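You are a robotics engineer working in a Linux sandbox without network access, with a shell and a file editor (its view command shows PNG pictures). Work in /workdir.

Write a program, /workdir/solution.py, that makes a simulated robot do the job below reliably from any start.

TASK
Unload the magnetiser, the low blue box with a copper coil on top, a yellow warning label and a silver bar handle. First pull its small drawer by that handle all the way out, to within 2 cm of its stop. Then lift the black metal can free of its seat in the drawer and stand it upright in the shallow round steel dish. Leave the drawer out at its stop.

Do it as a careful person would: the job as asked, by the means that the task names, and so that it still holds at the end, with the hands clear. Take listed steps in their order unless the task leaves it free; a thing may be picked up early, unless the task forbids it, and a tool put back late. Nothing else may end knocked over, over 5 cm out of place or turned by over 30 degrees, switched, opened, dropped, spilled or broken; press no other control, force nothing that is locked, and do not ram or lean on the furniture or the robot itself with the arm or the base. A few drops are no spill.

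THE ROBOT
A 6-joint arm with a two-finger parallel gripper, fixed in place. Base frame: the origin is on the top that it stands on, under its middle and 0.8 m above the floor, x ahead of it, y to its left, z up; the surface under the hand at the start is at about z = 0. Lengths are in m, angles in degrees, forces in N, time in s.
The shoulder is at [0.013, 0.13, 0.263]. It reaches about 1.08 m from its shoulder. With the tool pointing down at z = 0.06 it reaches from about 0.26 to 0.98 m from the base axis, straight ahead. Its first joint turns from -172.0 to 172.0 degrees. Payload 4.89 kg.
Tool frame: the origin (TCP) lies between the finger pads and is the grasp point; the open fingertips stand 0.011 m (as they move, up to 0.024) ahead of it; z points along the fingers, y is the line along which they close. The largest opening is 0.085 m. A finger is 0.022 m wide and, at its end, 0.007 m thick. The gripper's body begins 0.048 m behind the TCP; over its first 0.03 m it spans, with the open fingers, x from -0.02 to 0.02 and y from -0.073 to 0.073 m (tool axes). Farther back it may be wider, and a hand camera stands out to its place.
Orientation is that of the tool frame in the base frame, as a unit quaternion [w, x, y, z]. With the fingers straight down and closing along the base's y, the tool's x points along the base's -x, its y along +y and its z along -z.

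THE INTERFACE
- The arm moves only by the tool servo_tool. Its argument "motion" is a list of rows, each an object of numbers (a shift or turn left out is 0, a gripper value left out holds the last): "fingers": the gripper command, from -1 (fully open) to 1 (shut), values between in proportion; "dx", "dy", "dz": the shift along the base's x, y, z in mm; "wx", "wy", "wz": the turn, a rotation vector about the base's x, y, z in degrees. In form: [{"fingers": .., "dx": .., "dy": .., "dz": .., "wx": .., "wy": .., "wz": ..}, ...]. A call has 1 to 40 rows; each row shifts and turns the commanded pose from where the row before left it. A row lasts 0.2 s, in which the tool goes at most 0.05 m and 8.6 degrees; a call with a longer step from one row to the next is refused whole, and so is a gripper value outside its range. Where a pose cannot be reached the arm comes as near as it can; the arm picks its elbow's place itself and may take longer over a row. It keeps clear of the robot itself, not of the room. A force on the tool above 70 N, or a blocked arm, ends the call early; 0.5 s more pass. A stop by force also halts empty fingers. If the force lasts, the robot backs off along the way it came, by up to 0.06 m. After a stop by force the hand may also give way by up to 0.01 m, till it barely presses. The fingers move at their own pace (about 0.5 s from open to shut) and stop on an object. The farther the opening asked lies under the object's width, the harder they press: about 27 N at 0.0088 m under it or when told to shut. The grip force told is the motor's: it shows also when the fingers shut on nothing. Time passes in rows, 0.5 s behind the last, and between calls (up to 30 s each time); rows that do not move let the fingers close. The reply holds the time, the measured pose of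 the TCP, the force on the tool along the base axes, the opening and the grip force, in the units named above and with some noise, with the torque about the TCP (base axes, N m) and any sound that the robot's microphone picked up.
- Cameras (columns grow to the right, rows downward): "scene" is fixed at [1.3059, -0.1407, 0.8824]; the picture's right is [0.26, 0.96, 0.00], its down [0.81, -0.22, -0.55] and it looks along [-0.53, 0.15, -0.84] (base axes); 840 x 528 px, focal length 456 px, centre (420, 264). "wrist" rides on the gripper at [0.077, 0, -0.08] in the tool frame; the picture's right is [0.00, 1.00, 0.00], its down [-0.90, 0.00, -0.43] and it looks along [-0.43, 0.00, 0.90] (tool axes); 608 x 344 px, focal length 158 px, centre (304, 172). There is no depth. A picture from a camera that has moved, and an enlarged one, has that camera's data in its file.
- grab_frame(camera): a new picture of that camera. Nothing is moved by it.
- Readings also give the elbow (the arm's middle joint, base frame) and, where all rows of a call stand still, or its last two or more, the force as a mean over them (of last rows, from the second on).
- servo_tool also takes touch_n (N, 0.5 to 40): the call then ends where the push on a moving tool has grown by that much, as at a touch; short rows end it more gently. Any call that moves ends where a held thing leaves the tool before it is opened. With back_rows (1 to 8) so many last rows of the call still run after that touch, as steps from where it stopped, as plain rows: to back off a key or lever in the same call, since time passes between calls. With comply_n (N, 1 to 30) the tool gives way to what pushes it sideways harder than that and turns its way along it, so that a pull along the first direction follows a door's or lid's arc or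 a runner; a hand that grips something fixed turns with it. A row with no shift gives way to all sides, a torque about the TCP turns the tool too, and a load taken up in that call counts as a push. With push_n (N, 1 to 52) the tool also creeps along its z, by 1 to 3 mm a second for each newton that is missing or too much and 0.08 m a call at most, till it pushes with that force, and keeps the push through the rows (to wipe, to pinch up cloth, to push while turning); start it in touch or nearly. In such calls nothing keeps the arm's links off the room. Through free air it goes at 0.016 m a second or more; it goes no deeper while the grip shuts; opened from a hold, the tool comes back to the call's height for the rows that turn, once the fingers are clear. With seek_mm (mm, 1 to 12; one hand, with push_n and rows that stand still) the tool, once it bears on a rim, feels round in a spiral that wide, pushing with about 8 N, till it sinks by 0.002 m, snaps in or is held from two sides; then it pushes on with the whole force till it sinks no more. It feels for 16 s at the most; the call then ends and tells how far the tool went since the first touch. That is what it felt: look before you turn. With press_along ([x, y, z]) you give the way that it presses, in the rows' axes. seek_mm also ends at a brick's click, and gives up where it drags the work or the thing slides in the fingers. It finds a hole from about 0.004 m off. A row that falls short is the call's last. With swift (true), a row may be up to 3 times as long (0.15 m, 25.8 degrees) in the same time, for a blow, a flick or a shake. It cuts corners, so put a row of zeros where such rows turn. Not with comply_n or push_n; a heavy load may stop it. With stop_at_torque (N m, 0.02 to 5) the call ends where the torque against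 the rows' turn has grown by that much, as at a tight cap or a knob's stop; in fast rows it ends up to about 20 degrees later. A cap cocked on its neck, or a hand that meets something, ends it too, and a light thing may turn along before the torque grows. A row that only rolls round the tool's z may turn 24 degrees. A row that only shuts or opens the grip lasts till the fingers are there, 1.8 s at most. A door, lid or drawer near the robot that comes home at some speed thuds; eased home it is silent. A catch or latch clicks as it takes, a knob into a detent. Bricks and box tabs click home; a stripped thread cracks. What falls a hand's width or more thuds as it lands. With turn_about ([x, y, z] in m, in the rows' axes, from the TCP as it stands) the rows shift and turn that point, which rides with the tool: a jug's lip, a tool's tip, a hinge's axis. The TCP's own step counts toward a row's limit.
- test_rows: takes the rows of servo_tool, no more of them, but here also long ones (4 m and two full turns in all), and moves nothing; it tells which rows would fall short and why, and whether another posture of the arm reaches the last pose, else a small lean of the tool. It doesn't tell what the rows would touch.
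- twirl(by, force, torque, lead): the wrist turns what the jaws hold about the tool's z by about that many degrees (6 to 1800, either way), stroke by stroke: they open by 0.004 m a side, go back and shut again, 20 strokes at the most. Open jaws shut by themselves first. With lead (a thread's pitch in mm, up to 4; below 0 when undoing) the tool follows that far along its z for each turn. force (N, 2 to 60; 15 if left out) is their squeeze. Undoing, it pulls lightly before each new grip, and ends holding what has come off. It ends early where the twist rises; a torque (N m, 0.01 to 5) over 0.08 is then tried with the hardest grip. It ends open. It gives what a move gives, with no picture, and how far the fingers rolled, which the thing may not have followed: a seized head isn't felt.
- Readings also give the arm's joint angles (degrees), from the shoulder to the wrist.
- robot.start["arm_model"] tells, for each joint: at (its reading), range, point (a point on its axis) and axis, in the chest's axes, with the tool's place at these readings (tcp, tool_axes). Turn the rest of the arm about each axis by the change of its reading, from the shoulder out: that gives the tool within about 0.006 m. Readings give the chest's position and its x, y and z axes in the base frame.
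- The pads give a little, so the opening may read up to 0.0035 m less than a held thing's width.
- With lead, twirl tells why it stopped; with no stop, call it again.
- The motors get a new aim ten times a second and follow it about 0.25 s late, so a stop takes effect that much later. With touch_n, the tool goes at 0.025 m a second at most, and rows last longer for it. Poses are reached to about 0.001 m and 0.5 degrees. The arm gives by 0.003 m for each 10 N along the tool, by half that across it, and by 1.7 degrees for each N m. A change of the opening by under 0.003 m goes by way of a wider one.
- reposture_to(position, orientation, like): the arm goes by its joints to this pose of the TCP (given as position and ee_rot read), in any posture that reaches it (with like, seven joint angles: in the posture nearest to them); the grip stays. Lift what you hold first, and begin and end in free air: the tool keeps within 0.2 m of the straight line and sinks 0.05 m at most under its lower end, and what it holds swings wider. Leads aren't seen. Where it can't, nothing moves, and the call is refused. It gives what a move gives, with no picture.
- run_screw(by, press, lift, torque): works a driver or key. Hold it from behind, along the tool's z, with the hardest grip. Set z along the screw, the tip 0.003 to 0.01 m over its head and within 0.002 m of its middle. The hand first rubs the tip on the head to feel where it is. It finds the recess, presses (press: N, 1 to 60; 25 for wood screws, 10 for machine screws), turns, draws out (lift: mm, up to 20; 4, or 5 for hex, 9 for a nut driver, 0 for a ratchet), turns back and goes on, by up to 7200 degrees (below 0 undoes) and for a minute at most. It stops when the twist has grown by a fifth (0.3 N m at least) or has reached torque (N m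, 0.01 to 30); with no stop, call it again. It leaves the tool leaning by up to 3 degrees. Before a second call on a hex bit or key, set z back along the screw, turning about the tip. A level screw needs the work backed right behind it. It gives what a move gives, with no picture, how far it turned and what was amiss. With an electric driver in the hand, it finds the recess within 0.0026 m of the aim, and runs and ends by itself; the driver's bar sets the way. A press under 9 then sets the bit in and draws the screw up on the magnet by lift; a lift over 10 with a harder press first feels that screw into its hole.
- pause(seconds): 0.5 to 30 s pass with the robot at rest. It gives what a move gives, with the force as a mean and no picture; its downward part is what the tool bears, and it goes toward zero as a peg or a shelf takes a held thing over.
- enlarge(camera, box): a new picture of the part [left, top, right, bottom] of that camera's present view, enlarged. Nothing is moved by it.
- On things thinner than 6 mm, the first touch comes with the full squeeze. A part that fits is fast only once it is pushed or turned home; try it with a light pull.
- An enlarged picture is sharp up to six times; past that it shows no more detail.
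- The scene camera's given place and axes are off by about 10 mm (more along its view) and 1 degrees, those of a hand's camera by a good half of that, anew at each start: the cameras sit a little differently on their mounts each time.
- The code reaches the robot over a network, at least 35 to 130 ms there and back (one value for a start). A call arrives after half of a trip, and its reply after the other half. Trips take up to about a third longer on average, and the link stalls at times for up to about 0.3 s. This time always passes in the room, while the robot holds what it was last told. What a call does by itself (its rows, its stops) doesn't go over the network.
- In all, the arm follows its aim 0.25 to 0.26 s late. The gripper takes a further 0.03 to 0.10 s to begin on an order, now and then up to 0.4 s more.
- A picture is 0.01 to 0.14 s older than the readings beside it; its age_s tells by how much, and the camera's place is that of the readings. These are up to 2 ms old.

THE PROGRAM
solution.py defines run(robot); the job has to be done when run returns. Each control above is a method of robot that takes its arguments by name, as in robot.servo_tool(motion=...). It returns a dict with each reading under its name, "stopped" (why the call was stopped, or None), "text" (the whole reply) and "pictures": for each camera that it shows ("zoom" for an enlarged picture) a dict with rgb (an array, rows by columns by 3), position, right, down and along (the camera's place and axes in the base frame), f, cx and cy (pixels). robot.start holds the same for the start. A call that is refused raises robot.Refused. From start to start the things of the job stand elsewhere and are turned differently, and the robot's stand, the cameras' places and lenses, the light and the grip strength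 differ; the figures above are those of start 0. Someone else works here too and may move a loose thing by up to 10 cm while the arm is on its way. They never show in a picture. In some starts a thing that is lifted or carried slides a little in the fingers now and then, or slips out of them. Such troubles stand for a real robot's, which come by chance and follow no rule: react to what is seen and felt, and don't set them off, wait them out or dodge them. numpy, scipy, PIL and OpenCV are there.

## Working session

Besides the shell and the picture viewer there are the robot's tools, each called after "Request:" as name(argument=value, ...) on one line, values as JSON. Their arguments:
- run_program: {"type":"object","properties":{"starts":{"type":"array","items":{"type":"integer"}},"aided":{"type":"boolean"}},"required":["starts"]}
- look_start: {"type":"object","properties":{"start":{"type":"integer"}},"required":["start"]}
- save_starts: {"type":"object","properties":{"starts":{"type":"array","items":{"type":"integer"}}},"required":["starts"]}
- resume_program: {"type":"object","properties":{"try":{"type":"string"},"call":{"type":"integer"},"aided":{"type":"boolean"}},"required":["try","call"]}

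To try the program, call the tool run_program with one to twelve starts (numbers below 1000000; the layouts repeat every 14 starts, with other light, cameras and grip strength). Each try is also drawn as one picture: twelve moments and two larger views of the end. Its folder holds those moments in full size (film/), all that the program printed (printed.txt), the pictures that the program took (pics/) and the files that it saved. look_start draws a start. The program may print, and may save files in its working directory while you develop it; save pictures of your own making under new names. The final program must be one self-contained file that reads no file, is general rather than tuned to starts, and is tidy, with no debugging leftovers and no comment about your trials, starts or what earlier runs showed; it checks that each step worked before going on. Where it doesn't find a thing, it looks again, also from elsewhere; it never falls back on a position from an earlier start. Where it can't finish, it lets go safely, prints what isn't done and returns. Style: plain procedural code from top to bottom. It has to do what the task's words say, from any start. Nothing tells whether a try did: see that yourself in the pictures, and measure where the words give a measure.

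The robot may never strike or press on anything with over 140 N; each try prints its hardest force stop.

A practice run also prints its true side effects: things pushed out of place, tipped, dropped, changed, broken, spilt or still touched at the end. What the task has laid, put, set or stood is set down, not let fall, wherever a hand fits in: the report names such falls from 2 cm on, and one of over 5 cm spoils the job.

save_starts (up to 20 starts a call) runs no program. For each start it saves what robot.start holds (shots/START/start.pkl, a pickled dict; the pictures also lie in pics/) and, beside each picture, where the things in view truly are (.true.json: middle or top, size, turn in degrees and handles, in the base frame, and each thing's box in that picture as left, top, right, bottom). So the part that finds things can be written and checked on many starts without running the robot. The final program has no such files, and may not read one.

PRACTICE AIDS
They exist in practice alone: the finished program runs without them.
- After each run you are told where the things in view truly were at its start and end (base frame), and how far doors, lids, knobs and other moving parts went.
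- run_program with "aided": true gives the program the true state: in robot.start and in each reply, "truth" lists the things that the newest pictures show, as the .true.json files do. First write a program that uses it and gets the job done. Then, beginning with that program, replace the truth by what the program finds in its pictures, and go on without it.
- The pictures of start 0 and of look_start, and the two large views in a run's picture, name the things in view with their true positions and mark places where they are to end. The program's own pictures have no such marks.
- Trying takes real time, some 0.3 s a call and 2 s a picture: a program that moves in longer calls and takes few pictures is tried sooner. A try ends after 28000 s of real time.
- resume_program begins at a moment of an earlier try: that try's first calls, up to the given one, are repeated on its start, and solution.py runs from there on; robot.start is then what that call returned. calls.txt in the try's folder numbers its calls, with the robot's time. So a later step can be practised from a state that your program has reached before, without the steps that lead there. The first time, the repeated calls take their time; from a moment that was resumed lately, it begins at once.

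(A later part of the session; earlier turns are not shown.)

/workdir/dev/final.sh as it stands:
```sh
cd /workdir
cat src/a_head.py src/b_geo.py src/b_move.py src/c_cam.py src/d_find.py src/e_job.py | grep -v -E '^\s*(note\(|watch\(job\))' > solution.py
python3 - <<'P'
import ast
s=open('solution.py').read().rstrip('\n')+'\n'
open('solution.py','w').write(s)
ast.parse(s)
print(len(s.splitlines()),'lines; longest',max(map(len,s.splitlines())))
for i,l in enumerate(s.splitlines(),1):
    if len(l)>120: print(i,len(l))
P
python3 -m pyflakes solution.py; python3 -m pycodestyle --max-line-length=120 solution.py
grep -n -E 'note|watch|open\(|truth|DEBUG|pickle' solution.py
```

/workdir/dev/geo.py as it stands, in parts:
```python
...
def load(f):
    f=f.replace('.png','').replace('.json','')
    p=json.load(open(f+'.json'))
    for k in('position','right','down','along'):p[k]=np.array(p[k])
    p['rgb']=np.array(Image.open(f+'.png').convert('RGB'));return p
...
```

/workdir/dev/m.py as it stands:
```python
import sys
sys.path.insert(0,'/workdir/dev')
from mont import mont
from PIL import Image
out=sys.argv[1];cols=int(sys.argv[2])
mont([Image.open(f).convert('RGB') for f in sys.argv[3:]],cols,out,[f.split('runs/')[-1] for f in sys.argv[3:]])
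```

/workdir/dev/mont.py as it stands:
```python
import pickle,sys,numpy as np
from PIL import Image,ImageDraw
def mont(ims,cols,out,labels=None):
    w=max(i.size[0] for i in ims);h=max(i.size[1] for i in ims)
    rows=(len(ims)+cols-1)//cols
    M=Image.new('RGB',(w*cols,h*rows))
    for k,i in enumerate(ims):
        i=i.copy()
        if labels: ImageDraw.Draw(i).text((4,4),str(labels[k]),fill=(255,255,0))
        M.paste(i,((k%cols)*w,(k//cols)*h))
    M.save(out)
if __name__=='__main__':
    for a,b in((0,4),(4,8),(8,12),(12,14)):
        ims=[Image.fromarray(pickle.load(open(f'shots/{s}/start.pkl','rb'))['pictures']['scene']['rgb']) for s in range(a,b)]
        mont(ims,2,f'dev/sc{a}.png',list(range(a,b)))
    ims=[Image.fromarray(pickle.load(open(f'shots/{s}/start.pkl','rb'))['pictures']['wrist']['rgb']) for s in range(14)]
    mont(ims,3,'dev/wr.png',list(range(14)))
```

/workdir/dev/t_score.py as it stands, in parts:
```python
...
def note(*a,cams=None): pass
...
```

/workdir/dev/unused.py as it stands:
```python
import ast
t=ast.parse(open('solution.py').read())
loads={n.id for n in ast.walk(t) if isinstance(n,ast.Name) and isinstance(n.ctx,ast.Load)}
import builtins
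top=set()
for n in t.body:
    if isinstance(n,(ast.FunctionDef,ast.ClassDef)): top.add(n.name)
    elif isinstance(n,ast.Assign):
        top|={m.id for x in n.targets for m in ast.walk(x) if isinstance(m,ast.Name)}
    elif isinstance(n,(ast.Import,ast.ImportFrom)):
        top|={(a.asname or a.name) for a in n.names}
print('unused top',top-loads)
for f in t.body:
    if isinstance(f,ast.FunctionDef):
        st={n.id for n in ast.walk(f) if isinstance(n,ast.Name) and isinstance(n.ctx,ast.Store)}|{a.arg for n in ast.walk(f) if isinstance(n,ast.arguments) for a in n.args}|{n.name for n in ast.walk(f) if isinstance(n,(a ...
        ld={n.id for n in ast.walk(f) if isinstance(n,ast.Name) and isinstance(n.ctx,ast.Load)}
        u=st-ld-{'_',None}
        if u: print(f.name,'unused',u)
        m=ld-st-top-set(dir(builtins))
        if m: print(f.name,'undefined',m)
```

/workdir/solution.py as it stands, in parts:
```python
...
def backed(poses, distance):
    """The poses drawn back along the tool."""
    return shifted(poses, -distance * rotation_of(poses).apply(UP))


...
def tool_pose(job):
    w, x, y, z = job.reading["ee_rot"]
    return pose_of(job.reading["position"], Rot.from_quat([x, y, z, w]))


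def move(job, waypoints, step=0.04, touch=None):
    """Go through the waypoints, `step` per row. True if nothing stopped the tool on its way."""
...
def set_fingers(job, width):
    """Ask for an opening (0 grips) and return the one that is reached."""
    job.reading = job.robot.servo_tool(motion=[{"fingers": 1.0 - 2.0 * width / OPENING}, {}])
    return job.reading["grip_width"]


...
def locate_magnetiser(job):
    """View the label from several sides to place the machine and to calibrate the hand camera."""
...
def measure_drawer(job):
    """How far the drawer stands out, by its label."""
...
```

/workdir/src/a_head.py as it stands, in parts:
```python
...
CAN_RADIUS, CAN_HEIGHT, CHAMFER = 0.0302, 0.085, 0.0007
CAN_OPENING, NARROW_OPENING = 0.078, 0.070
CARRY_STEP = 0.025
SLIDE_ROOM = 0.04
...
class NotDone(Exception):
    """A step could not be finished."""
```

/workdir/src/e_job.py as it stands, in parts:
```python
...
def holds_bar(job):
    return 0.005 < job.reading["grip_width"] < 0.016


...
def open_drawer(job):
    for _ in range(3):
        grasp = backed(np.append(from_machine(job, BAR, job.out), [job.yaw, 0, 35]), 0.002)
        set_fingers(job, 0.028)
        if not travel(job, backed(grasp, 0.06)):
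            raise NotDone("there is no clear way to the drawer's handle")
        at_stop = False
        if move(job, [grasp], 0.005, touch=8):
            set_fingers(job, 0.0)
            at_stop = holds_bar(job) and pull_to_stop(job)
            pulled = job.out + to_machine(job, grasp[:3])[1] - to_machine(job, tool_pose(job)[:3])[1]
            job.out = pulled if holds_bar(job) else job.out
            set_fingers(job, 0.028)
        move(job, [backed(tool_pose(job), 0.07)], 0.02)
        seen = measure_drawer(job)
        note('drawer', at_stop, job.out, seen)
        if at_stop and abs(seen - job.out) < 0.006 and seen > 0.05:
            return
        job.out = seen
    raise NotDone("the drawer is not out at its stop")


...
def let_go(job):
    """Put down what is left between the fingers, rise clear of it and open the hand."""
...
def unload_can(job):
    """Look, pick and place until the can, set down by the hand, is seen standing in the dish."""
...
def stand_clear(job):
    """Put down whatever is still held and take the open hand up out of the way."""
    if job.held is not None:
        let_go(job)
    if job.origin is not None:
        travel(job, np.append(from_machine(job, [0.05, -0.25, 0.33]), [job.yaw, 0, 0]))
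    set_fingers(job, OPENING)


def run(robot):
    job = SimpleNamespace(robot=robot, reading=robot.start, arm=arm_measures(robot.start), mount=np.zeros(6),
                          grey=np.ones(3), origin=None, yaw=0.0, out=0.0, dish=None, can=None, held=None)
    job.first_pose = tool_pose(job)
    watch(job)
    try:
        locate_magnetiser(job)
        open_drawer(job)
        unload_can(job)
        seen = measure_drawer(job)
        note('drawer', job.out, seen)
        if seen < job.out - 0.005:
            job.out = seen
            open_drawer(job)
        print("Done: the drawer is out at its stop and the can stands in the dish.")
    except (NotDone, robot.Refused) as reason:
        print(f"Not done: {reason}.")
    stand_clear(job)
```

Request:
resume_program(try="022_start153", call=134, aided=true)

```text
start 153: the program ran to its end; ended at 372 s after 2 calls; force stops 0; side effects: magnet can tipped; magnet can was dropped, not set down; magnet can was let fall 7 cm into its place; picture: runs/023_start153/film.png
truly, at the start (base frame, m): magnetiser drawer middle [0.66, 0.21, 0.048], slid to 0.0 (shut 0.0, open 0.17); steel parts dish middle [0.919, -0.036, 0.021], turned -51.0 degrees; armature middle [0.2, -0.03, 0.02], turned 7.0 degrees
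truly, at the end (base frame, m): magnetiser drawer middle [0.66, 0.04, 0.048], slid to 0.1697 (shut 0.0, open 0.17); magnet can middle [0.606, 0.029, 0.061], turned 128.0 degrees; steel parts dish middle [0.919, -0.036, 0.021], turned -51.0 degrees; magnetiser power switch middle [0.856, 0.165, 0.152], turned to -0.0 degrees (shut 0.0, open 90.0); magnetiser voltage dial middle [0.93, 0.165, 0.152], turned to -0.0 degrees (shut 0.0, open 180.0); magnetiser pulse button middle [0.893, 0.173, 0.074], slid to -0.0 (shut 0.0, open 0.006); magnetiser charge button middle [1.004, 0.173, 0.152], slid to -0.0 (shut 0.0, open 0.006); magnetiser dump button middle [0.967, 0.173, 0.074], slid to -0.0 (shut 0.0, open 0.006)
truly, parts that move: magnetiser drawer slides from 0 (shut) to 170 (open) mm: 0 at the start, 0 to 170 on the way, 169.7 at the end; magnetiser power switch turns from 0 (shut) to 90 (open) degrees: -0 at the start, -0 to -0 on the way, -0 at the end; magnetiser voltage dial turns from 0 (shut) to 180 (open) degrees: -0 at the start, -0 to -0 on the way, -0 at the end; magnetiser pulse button slides from 0 (shut) to 6 (open) mm: -0 at the start, -0 to -0 on the way, -0 at the end; magnetiser charge button slides from 0 (shut) to 6 (open) mm: -0 at the start, -0 to -0 on the way, -0 at the end; magnetiser dump button slides from 0 (shut) to 6 (open) mm: -0 at the start, -0 to -0 on the way, -0 at the end; balancing machine start button slides from 0 (shut) to 6 (open) mm: -0 at the start, -0 to -0 on the way, -0 at the end; balancing machine power switch turns from 0 (shut) to 90 (open) degrees: -0 at the start, -0 to -0 on the way, -0 at the end
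{'time_s': 371.8, 'position': [0.849, 0.0587, 0.1879], 'grip_width': 0.0002, 'mean force': [0.25, -0.21, 0.0], 'stopped': None}
time_s: 371.8
position: [0.849, 0.0587, 0.1879]
ee_rot: [0.126, 0.021, 0.991, -0.037]
contact_force: [-0.1, -0.1, -0.2]
mean force: [0.25, -0.21, 0.0]
ft_torque: [-0.02, 0.0, 0.01]
grip_width: 0.0002
grasp_force: 25.2
joint angles: [-4.5, 41.1, 0.0, 77.4, 133.2, 93.3, -2.5]
elbow: [0.3401, -0.0132, 0.584]
chest position: [0.0001, -0.0001, 0.263]
chest axes: [[1.0, 0.0, 0.0], [0.0, 1.0, 0.0], [0.0, 0.0, 1.0]]
[]
[{'name': 'magnet can', 'centre': [0.606, 0.029, 0.061], 'size': [0.062, 0.059, 0.085], 'yaw': 128.0, 'tilt': 94, 'foot_top_z': [0.016, 0.105]}]
```

Request:
resume_program(try="022_start153", call=213, aided=true)

```text
start 153: the program ran to its end; ended at 543 s after 2 calls; force stops 0; side effects: magnet can tipped; magnet can was dropped, not set down; magnet can was let fall 7 cm into its place; picture: runs/024_start153/film.png
truly, at the start (base frame, m): magnetiser drawer middle [0.66, 0.21, 0.048], slid to 0.0 (shut 0.0, open 0.17); steel parts dish middle [0.919, -0.036, 0.021], turned -51.0 degrees; armature middle [0.2, -0.03, 0.02], turned 7.0 degrees
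truly, at the end (base frame, m): magnetiser drawer middle [0.66, 0.04, 0.048], slid to 0.1697 (shut 0.0, open 0.17); magnet can middle [0.606, 0.029, 0.061], turned 128.0 degrees; steel parts dish middle [0.919, -0.036, 0.021], turned -51.0 degrees; magnetiser voltage dial middle [0.93, 0.165, 0.152], turned to -0.0 degrees (shut 0.0, open 180.0); magnetiser power switch middle [0.856, 0.165, 0.152], turned to -0.0 degrees (shut 0.0, open 90.0); magnetiser dump button middle [0.967, 0.173, 0.074], slid to -0.0 (shut 0.0, open 0.006); magnetiser pulse button middle [0.893, 0.173, 0.074], slid to -0.0 (shut 0.0, open 0.006); flux meter probe middle [1.31, 0.269, 0.248], slid to 0.0 (shut 0.0, open 0.085)
truly, parts that move: magnetiser drawer slides from 0 (shut) to 170 (open) mm: 0 at the start, 0 to 169.7 on the way, 169.7 at the end; magnetiser power switch turns from 0 (shut) to 90 (open) degrees: -0 at the start, -0 to -0 on the way, -0 at the end; magnetiser voltage dial turns from 0 (shut) to 180 (open) degrees: -0 at the start, -0 to -0 on the way, -0 at the end; magnetiser pulse button slides from 0 (shut) to 6 (open) mm: -0 at the start, -0 to -0 on the way, -0 at the end; magnetiser charge button slides from 0 (shut) to 6 (open) mm: -0 at the start, -0 to -0 on the way, -0 at the end; magnetiser dump button slides from 0 (shut) to 6 (open) mm: -0 at the start, -0 to -0 on the way, -0 at the end; flux meter probe slides from 0 (shut) to 85 (open) mm: 0 at the start, 0 to 0 on the way, 0 at the end
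{'time_s': 542.9, 'position': [0.961, 0.0018, 0.2065], 'grip_width': 0.0786, 'mean force': None, 'stopped': None}
2.87 times; it has an f, cx and cy of its own
[{'name': 'magnet can', 'centre': [0.606, 0.029, 0.061], 'size': [0.062, 0.059, 0.085], 'yaw': 128.0, 'tilt': 94, 'foot_top_z': [0.016, 0.105]}]
[{'name': 'magnet can', 'centre': [0.606, 0.029, 0.061], 'size': [0.062, 0.059, 0.085], 'yaw': 128.0, 'tilt': 94, 'foot_top_z': [0.016, 0.105]}]
```

```bash
cd /workdir && cp dev/solution_022.py solution.py && md5sum solution.py runs/022_start153/solution.py
```

```text
65eac909f6ef78064544d6a4b3489243  solution.py
65eac909f6ef78064544d6a4b3489243  runs/022_start153/solution.py
```

```bash
cd /workdir && ls runs/022_start153/pics/*.png | xargs -n1 basename | sed -n 48,100p | tr '\n' ' '; echo; ls runs/015_start121 runs/015_start121/pics/*.png | tail -8; python3 - <<'P'
import json,glob,os
for f in sorted(glob.glob('/workdir/runs/022_start153/pics/*.json'))[48:]:
    d=json.load(open(f)); print(os.path.basename(f), [round(x,3) for x in d['position']], round(d['f']), d.get('time_s',''))
P
```

```text
144_zoom.png 146_wrist.png 149_zoom.png 151_zoom.png 153_zoom.png 155_zoom.png 159_zoom.png 170_wrist.png 171_zoom.png 173_zoom.png 175_zoom.png 177_zoom.png 180_wrist.png 182_zoom.png 184_zoom.png 186_zoom.png 188_zoom.png 192_zoom.png 200_zoom.png 205_zoom.png 209_wrist.png 210_zoom.png 212_zoom.png 215_zoom.png 217_zoom.png 219_zoom.png 221_zoom.png 224_zoom.png 233_zoom.png 239_zoom.png 243_wrist.png 244_zoom.png 246_zoom.png 248_zoom.png 250_zoom.png 253_zoom.png 
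cams_17_can1.pkl
cams_18_views.pkl
cams_19_can1.pkl
cams_20_views.pkl
film.png
notes.txt
printed.txt
solution.py
146_wrist.json [0.498, 0.058, 0.222] 158 
149_zoom.json [0.682, 0.045, 0.301] 537 
151_zoom.json [0.627, 0.011, 0.222] 493 
153_zoom.json [0.832, 0.068, 0.191] 936 
155_zoom.json [0.822, 0.007, 0.192] 940 
159_zoom.json [0.82, -0.026, 0.179] 218 
170_wrist.json [0.778, -0.033, 0.366] 158 
171_zoom.json [0.778, -0.033, 0.366] 521 
173_zoom.json [0.69, 0.055, 0.3] 284 
175_zoom.json [0.631, 0.015, 0.22] 489 
177_zoom.json [0.81, -0.007, 0.301] 489 
180_wrist.json [0.633, 0.025, 0.223] 158 
182_zoom.json [0.681, 0.041, 0.299] 532 
184_zoom.json [0.804, -0.011, 0.301] 492 
186_zoom.json [0.827, 0.075, 0.193] 940 
188_zoom.json [0.825, 0.007, 0.191] 936 
192_zoom.json [0.822, -0.008, 0.186] 220 
200_zoom.json [0.916, 0.018, 0.216] 270 
205_zoom.json [0.917, 0.019, 0.129] 158 
209_wrist.json [0.78, -0.033, 0.368] 158 
210_zoom.json [0.78, -0.033, 0.368] 522 
212_zoom.json [0.778, -0.039, 0.298] 287 
215_zoom.json [0.719, -0.069, 0.221] 477 
217_zoom.json [0.895, -0.092, 0.301] 468 
219_zoom.json [0.915, -0.01, 0.207] 940 
221_zoom.json [0.919, -0.071, 0.206] 936 
224_zoom.json [0.916, -0.156, 0.175] 236 
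233_zoom.json [0.91, -0.102, 0.238] 260 
239_zoom.json [0.907, -0.104, 0.156] 178 
243_wrist.json [0.778, -0.032, 0.365] 158 
244_zoom.json [0.778, -0.032, 0.365] 521 
246_zoom.json [0.775, -0.039, 0.3] 281 
248_zoom.json [0.716, -0.065, 0.22] 464 
250_zoom.json [0.894, -0.09, 0.304] 452 
253_zoom.json [0.581, -0.176, 0.328] 502 ls: cannot access 'runs/015_start121/pics/*.png': No such file or directory
```

```bash
cd /workdir && P=runs/022_start153/pics; python3 dev/m.py dev/rim153.png 3 $P/159_zoom.png $P/177_zoom.png $P/192_zoom.png $P/217_zoom.png $P/219_zoom.png $P/221_zoom.png $P/224_zoom.png $P/233_zoom.png $P/239_zoom.png; python3 - <<'P'
import json
for n in (219,221,224,233):
    d=json.load(open(f'/workdir/runs/022_start153/pics/{n}_zoom.json')); print(n,{k:d[k] for k in ('position','right','down','along')})
P
tail -3 runs/015_start121/notes.txt | cut -c1-250; ls runs/017_start121 runs/019_start121
```

```text
219 {'position': [0.9147, -0.0104, 0.2069], 'right': [-0.9232, 0.3844, -0.0012], 'down': [0.3454, 0.8308, 0.4365], 'along': [0.1688, 0.4024, -0.8997]}
221 {'position': [0.9188, -0.071, 0.2056], 'right': [-0.9234, 0.3838, 0.0027], 'down': [0.3486, 0.8355, 0.4246], 'along': [0.1607, 0.3931, -0.9053]}
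224 {'position': [0.9161, -0.1559, 0.1755], 'right': [-1.0, 0.0012, -0.0032], 'down': [-0.0011, 0.7603, 0.6495], 'along': [0.0031, 0.6495, -0.7603]}
233 {'position': [0.9102, -0.1023, 0.2384], 'right': [0.9912, -0.1319, -0.0015], 'down': [-0.0867, -0.6426, -0.7613], 'along': [0.0995, 0.7549, -0.6484]}
529.2 route [ 0.7092 -0.1307  0.264  -0.2294  0.     35.    ] [ 0.82  -0.071  0.264] 
538.3 drawer 0.1699 0.1697 
538.3 route [ 0.7593 -0.1134  0.3302 -0.2294  0.      0.    ] [ 0.735 -0.122  0.33 ] 
runs/017_start121:
calls.txt
ends.pkl
film.png
notes.txt
printed.txt
solution.py

runs/019_start121:
calls.txt
cams_01_can1.pkl
cams_02_views.pkl
cams_03_can1.pkl
cams_04_views.pkl
cams_05_can1.pkl
cams_06_views.pkl
film.png
notes.txt
printed.txt
solution.py
```

View /workdir/dev/rim153.png

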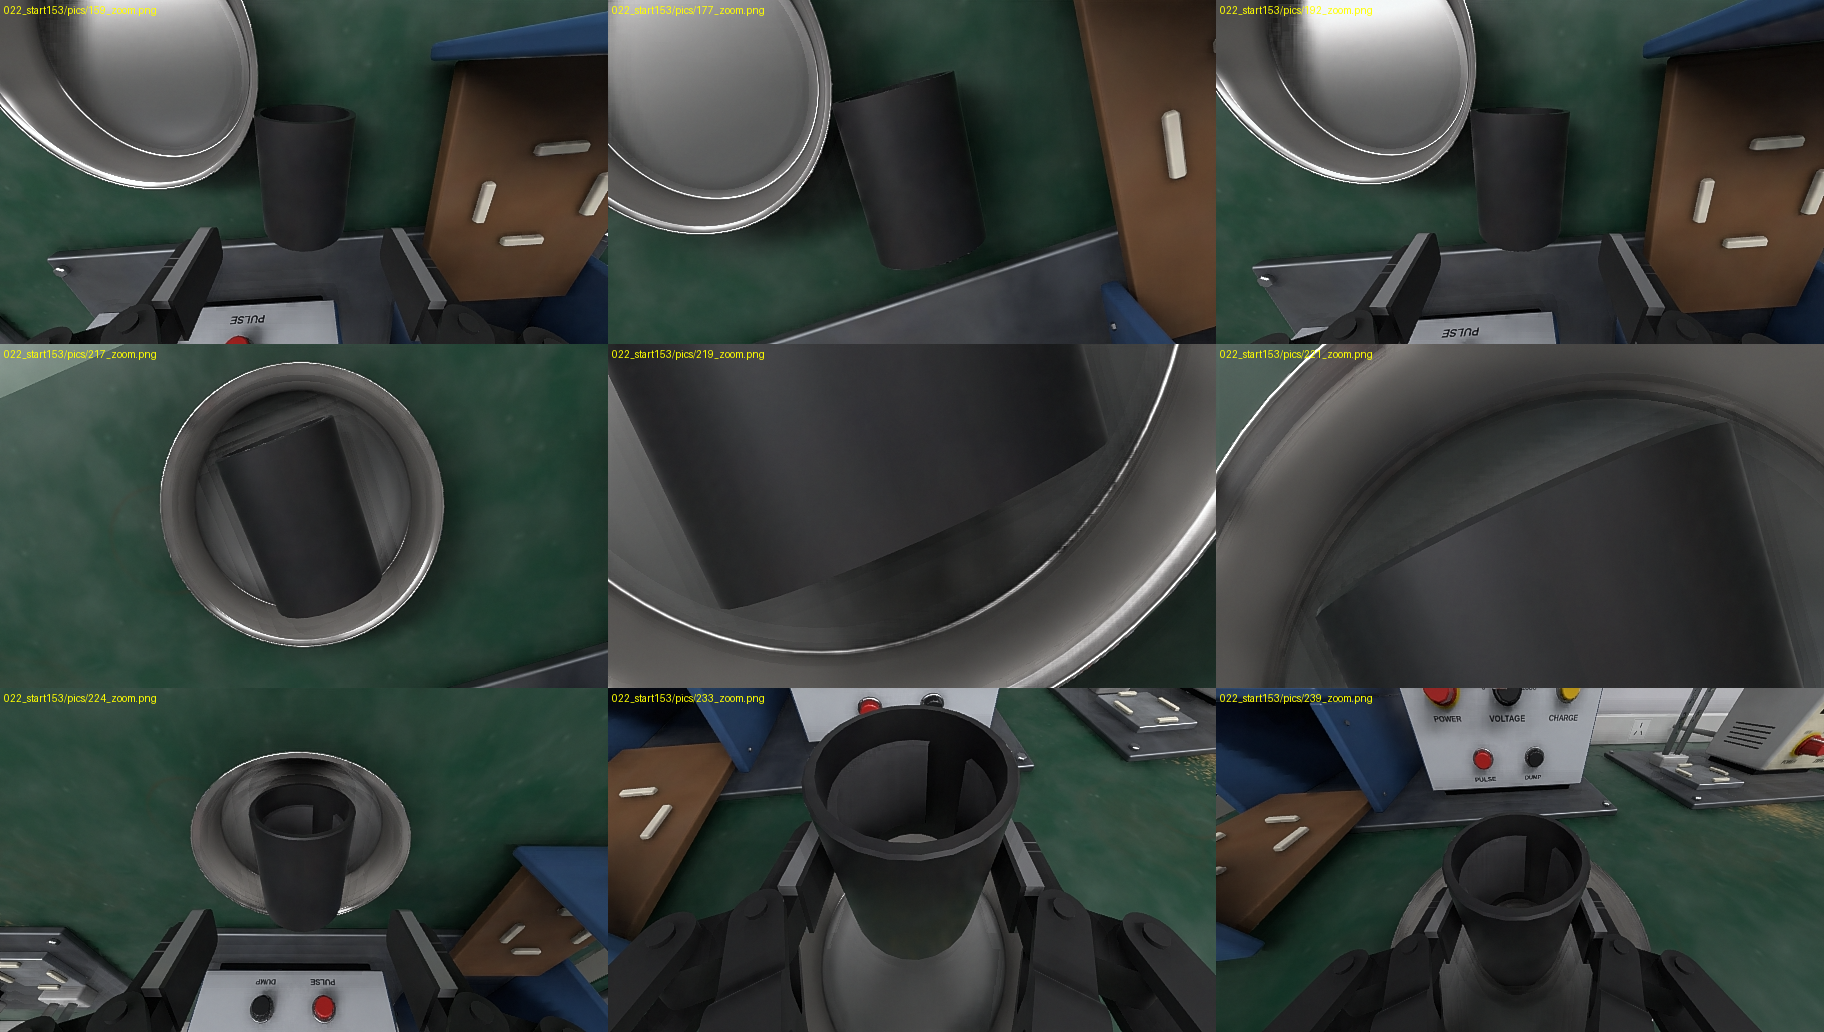

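```bash
cd /workdir && python3 - <<'P'
p='src/a_head.py'; s=open(p).read()
s=s.replace("CAN_OPENING, NARROW_OPENING = 0.078, 0.070\n","BAR_OPENING, CAN_OPENING, NARROW_OPENING = 0.028, 0.078, 0.070\n")
open(p,'w').write(s)
p='src/e_job.py'; s=open(p).read()
assert s.count("set_fingers(job, 0.028)")==2
s=s.replace("set_fingers(job, 0.028)","set_fingers(job, BAR_OPENING)")
old='''    if job.held is not None:
        let_go(job)
    if job.origin is not None:
'''
new='''    if job.held is not None:
        let_go(job)
    elif holds_bar(job):
        set_fingers(job, BAR_OPENING)
        move(job, [backed(tool_pose(job), 0.07)], 0.02)
    if job.origin is not None:
'''
assert old in s; s=s.replace(old,new)
old=s[s.index("    try:\n        locate_magnetiser(job)"):]
new='''    to_do = ["pulling the drawer out to its stop", "standing the can in the dish", "leaving the drawer out"]
    try:
        locate_magnetiser(job)
        open_drawer(job)
        to_do.pop(0)
        unload_can(job)
        to_do.pop(0)
        seen = measure_drawer(job)
        note('drawer', job.out, seen)
        if seen < job.out - 0.005:
            job.out = seen
            open_drawer(job)
        print("Done: the drawer is out at its stop and the can stands in the dish.")
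    except (NotDone, robot.Refused) as reason:
        print(f"Stopped: {reason}. Not done: {'; '.join(to_do)}.")
    stand_clear(job)
'''
s=s.replace(old,new)
open(p,'w').write(s)
P
bash dev/final.sh 2>&1 | grep -v 'No module' ; python3 dev/unused.py; diff dev/solution_022.py solution.py; cp solution.py dev/solution_final.py
cat >> solution.py <<'E'


_pull, _run = pull_to_stop, run
def run(robot):
    global pull_to_stop, choose_release
    dish = [x for x in robot.start["truth"] if "dish" in x["name"]][0]["centre"]
    def give_up(job, *a):
        raise NotDone("test of giving up")
    def pull_and_give_up(job):
        _pull(job)
        raise NotDone("test of giving up with the bar in hand")
    if dish[0] > 0.9:
        pull_to_stop = pull_and_give_up
    else:
        choose_release = give_up
    _run(robot)
E
```

```text
1112 lines; longest 120
unused top {'run'}
24c24
< CAN_OPENING, NARROW_OPENING = 0.078, 0.070
---
> BAR_OPENING, CAN_OPENING, NARROW_OPENING = 0.028, 0.078, 0.070
794c794
<         set_fingers(job, 0.028)
---
>         set_fingers(job, BAR_OPENING)
803c803
<             set_fingers(job, 0.028)
---
>             set_fingers(job, BAR_OPENING)
1085a1086,1088
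>     elif holds_bar(job):
>         set_fingers(job, BAR_OPENING)
>         move(job, [backed(tool_pose(job), 0.07)], 0.02)
1094a1098
>     to_do = ["pulling the drawer out to its stop", "standing the can in the dish", "leaving the drawer out"]
1097a1102
>         to_do.pop(0)
1098a1104
>         to_do.pop(0)
1105c1111
<         print(f"Not done: {reason}.")
---
>         print(f"Stopped: {reason}. Not done: {'; '.join(to_do)}.")
```

Request:
run_program(starts=[147,148], aided=true)

```text
start 147: the program ran to its end; ended at 56 s after 24 calls; force stops 0; side effects: magnet can was dragged, not carried; picture: runs/025_start147/film.png
truly, at the start (base frame, m): magnetiser drawer middle [0.66, 0.21, 0.048], slid to 0.0 (shut 0.0, open 0.17); steel parts dish middle [0.982, 0.002, 0.021], turned -148.0 degrees
truly, at the end (base frame, m): magnetiser drawer middle [0.66, 0.04, 0.048], slid to 0.17 (shut 0.0, open 0.17); magnet can middle [0.66, 0.075, 0.073], turned 90.0 degrees; steel parts dish middle [0.982, 0.002, 0.021], turned -148.0 degrees; magnetiser power switch middle [0.856, 0.165, 0.152], turned to -0.0 degrees (shut 0.0, open 90.0); magnetiser voltage dial middle [0.93, 0.165, 0.152], turned to -0.0 degrees (shut 0.0, open 180.0); magnetiser pulse button middle [0.893, 0.173, 0.074], slid to -0.0 (shut 0.0, open 0.006); magnetiser charge button middle [1.004, 0.173, 0.152], slid to -0.0 (shut 0.0, open 0.006)
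truly, parts that move: magnetiser drawer slides from 0 (shut) to 170 (open) mm: 0 at the start, 0 to 170 on the way, 170 at the end; magnetiser power switch turns from 0 (shut) to 90 (open) degrees: -0 at the start, -0 to -0 on the way, -0 at the end; magnetiser voltage dial turns from 0 (shut) to 180 (open) degrees: -0 at the start, -0 to -0 on the way, -0 at the end; magnetiser pulse button slides from 0 (shut) to 6 (open) mm: -0 at the start, -0 to -0 on the way, -0 at the end; magnetiser charge button slides from 0 (shut) to 6 (open) mm: -0 at the start, -0 to -0 on the way, -0 at the end; magnetiser dump button slides from 0 (shut) to 6 (open) mm: -0 at the start, -0 to -0 on the way, -0 at the end; balancing machine start button slides from 0 (shut) to 6 (open) mm: -0 at the start, -0 to -0 on the way, -0 at the end; balancing machine power switch turns from 0 (shut) to 90 (open) degrees: -0 at the start, -0 to -0 on the way, -0 at the end
Stopped: test of giving up with the bar in hand. Not done: pulling the drawer out to its stop; standing the can in the dish; leaving the drawer out.

start 148: the program ran to its end; ended at 115 s after 56 calls; force stops 0; side effects: none; picture: runs/025_start148/film.png
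truly, at the start (base frame, m): magnetiser drawer middle [0.66, 0.21, 0.048], slid to 0.0 (shut 0.0, open 0.17); steel parts dish middle [0.818, -0.015, 0.021], turned 142.0 degrees; balancing machine start button middle [0.297, 0.182, 0.074], slid to -0.0 (shut 0.0, open 0.006); balancing machine power switch middle [0.223, 0.174, 0.074], turned to -0.0 degrees (shut 0.0, open 90.0); armature middle [0.2, -0.03, 0.02], turned 7.0 degrees
truly, at the end (base frame, m): magnetiser drawer middle [0.66, 0.04, 0.048], slid to 0.17 (shut 0.0, open 0.17); magnet can middle [0.666, 0.044, 0.073], turned -93.0 degrees; steel parts dish middle [0.819, -0.016, 0.021], turned 144.0 degrees; magnetiser power switch middle [0.856, 0.164, 0.152], turned to -0.0 degrees (shut 0.0, open 90.0); magnetiser voltage dial middle [0.93, 0.164, 0.152], turned to -0.0 degrees (shut 0.0, open 180.0); magnetiser pulse button middle [0.893, 0.172, 0.074], slid to -0.0 (shut 0.0, open 0.006); magnetiser charge button middle [1.004, 0.172, 0.152], slid to -0.0 (shut 0.0, open 0.006)
truly, parts that move: magnetiser drawer slides from 0 (shut) to 170 (open) mm: 0 at the start, 0 to 170 on the way, 170 at the end; balancing machine start button slides from 0 (shut) to 6 (open) mm: -0 at the start, -0 to -0 on the way, -0 at the end; balancing machine power switch turns from 0 (shut) to 90 (open) degrees: -0 at the start, -0 to -0 on the way, -0 at the end; magnetiser power switch turns from 0 (shut) to 90 (open) degrees: -0 at the start, -0 to -0 on the way, -0 at the end; magnetiser voltage dial turns from 0 (shut) to 180 (open) degrees: -0 at the start, -0 to -0 on the way, -0 at the end; magnetiser pulse button slides from 0 (shut) to 6 (open) mm: -0 at the start, -0 to -0 on the way, -0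 at the end; magnetiser charge button slides from 0 (shut) to 6 (open) mm: -0 at the start, -0 to -0 on the way, -0 at the end; magnetiser dump button slides from 0 (shut) to 6 (open) mm: -0 at the start, -0 to -0 on the way, -0 at the end
Stopped: test of giving up. Not done: standing the can in the dish; leaving the drawer out.
```

```bash
cd /workdir && cp dev/solution_final.py solution.py && md5sum solution.py && tail -36 solution.py
```

```text
639af1692c286b4f167822aabfe9c227  solution.py
        set_by_hand = grasp is not None and pick_can(job, grasp) and carry_can(job, grasp)
        place = job.can[:3] if job.held is None else after_slip(job)
    raise NotDone("the can does not stand in the dish")


def stand_clear(job):
    """Put down whatever is still held and take the open hand up out of the way."""
    if job.held is not None:
        let_go(job)
    elif holds_bar(job):
        set_fingers(job, BAR_OPENING)
        move(job, [backed(tool_pose(job), 0.07)], 0.02)
    if job.origin is not None:
        travel(job, np.append(from_machine(job, [0.05, -0.25, 0.33]), [job.yaw, 0, 0]))
    set_fingers(job, OPENING)


def run(robot):
    job = SimpleNamespace(robot=robot, reading=robot.start, arm=arm_measures(robot.start), mount=np.zeros(6),
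                          grey=np.ones(3), origin=None, yaw=0.0, out=0.0, dish=None, can=None, held=None)
    job.first_pose = tool_pose(job)
    to_do = ["pulling the drawer out to its stop", "standing the can in the dish", "leaving the drawer out"]
    try:
        locate_magnetiser(job)
        open_drawer(job)
        to_do.pop(0)
        unload_can(job)
        to_do.pop(0)
        seen = measure_drawer(job)
        if seen < job.out - 0.005:
            job.out = seen
            open_drawer(job)
        print("Done: the drawer is out at its stop and the can stands in the dish.")
    except (NotDone, robot.Refused) as reason:
        print(f"Stopped: {reason}. Not done: {'; '.join(to_do)}.")
    stand_clear(job)
```

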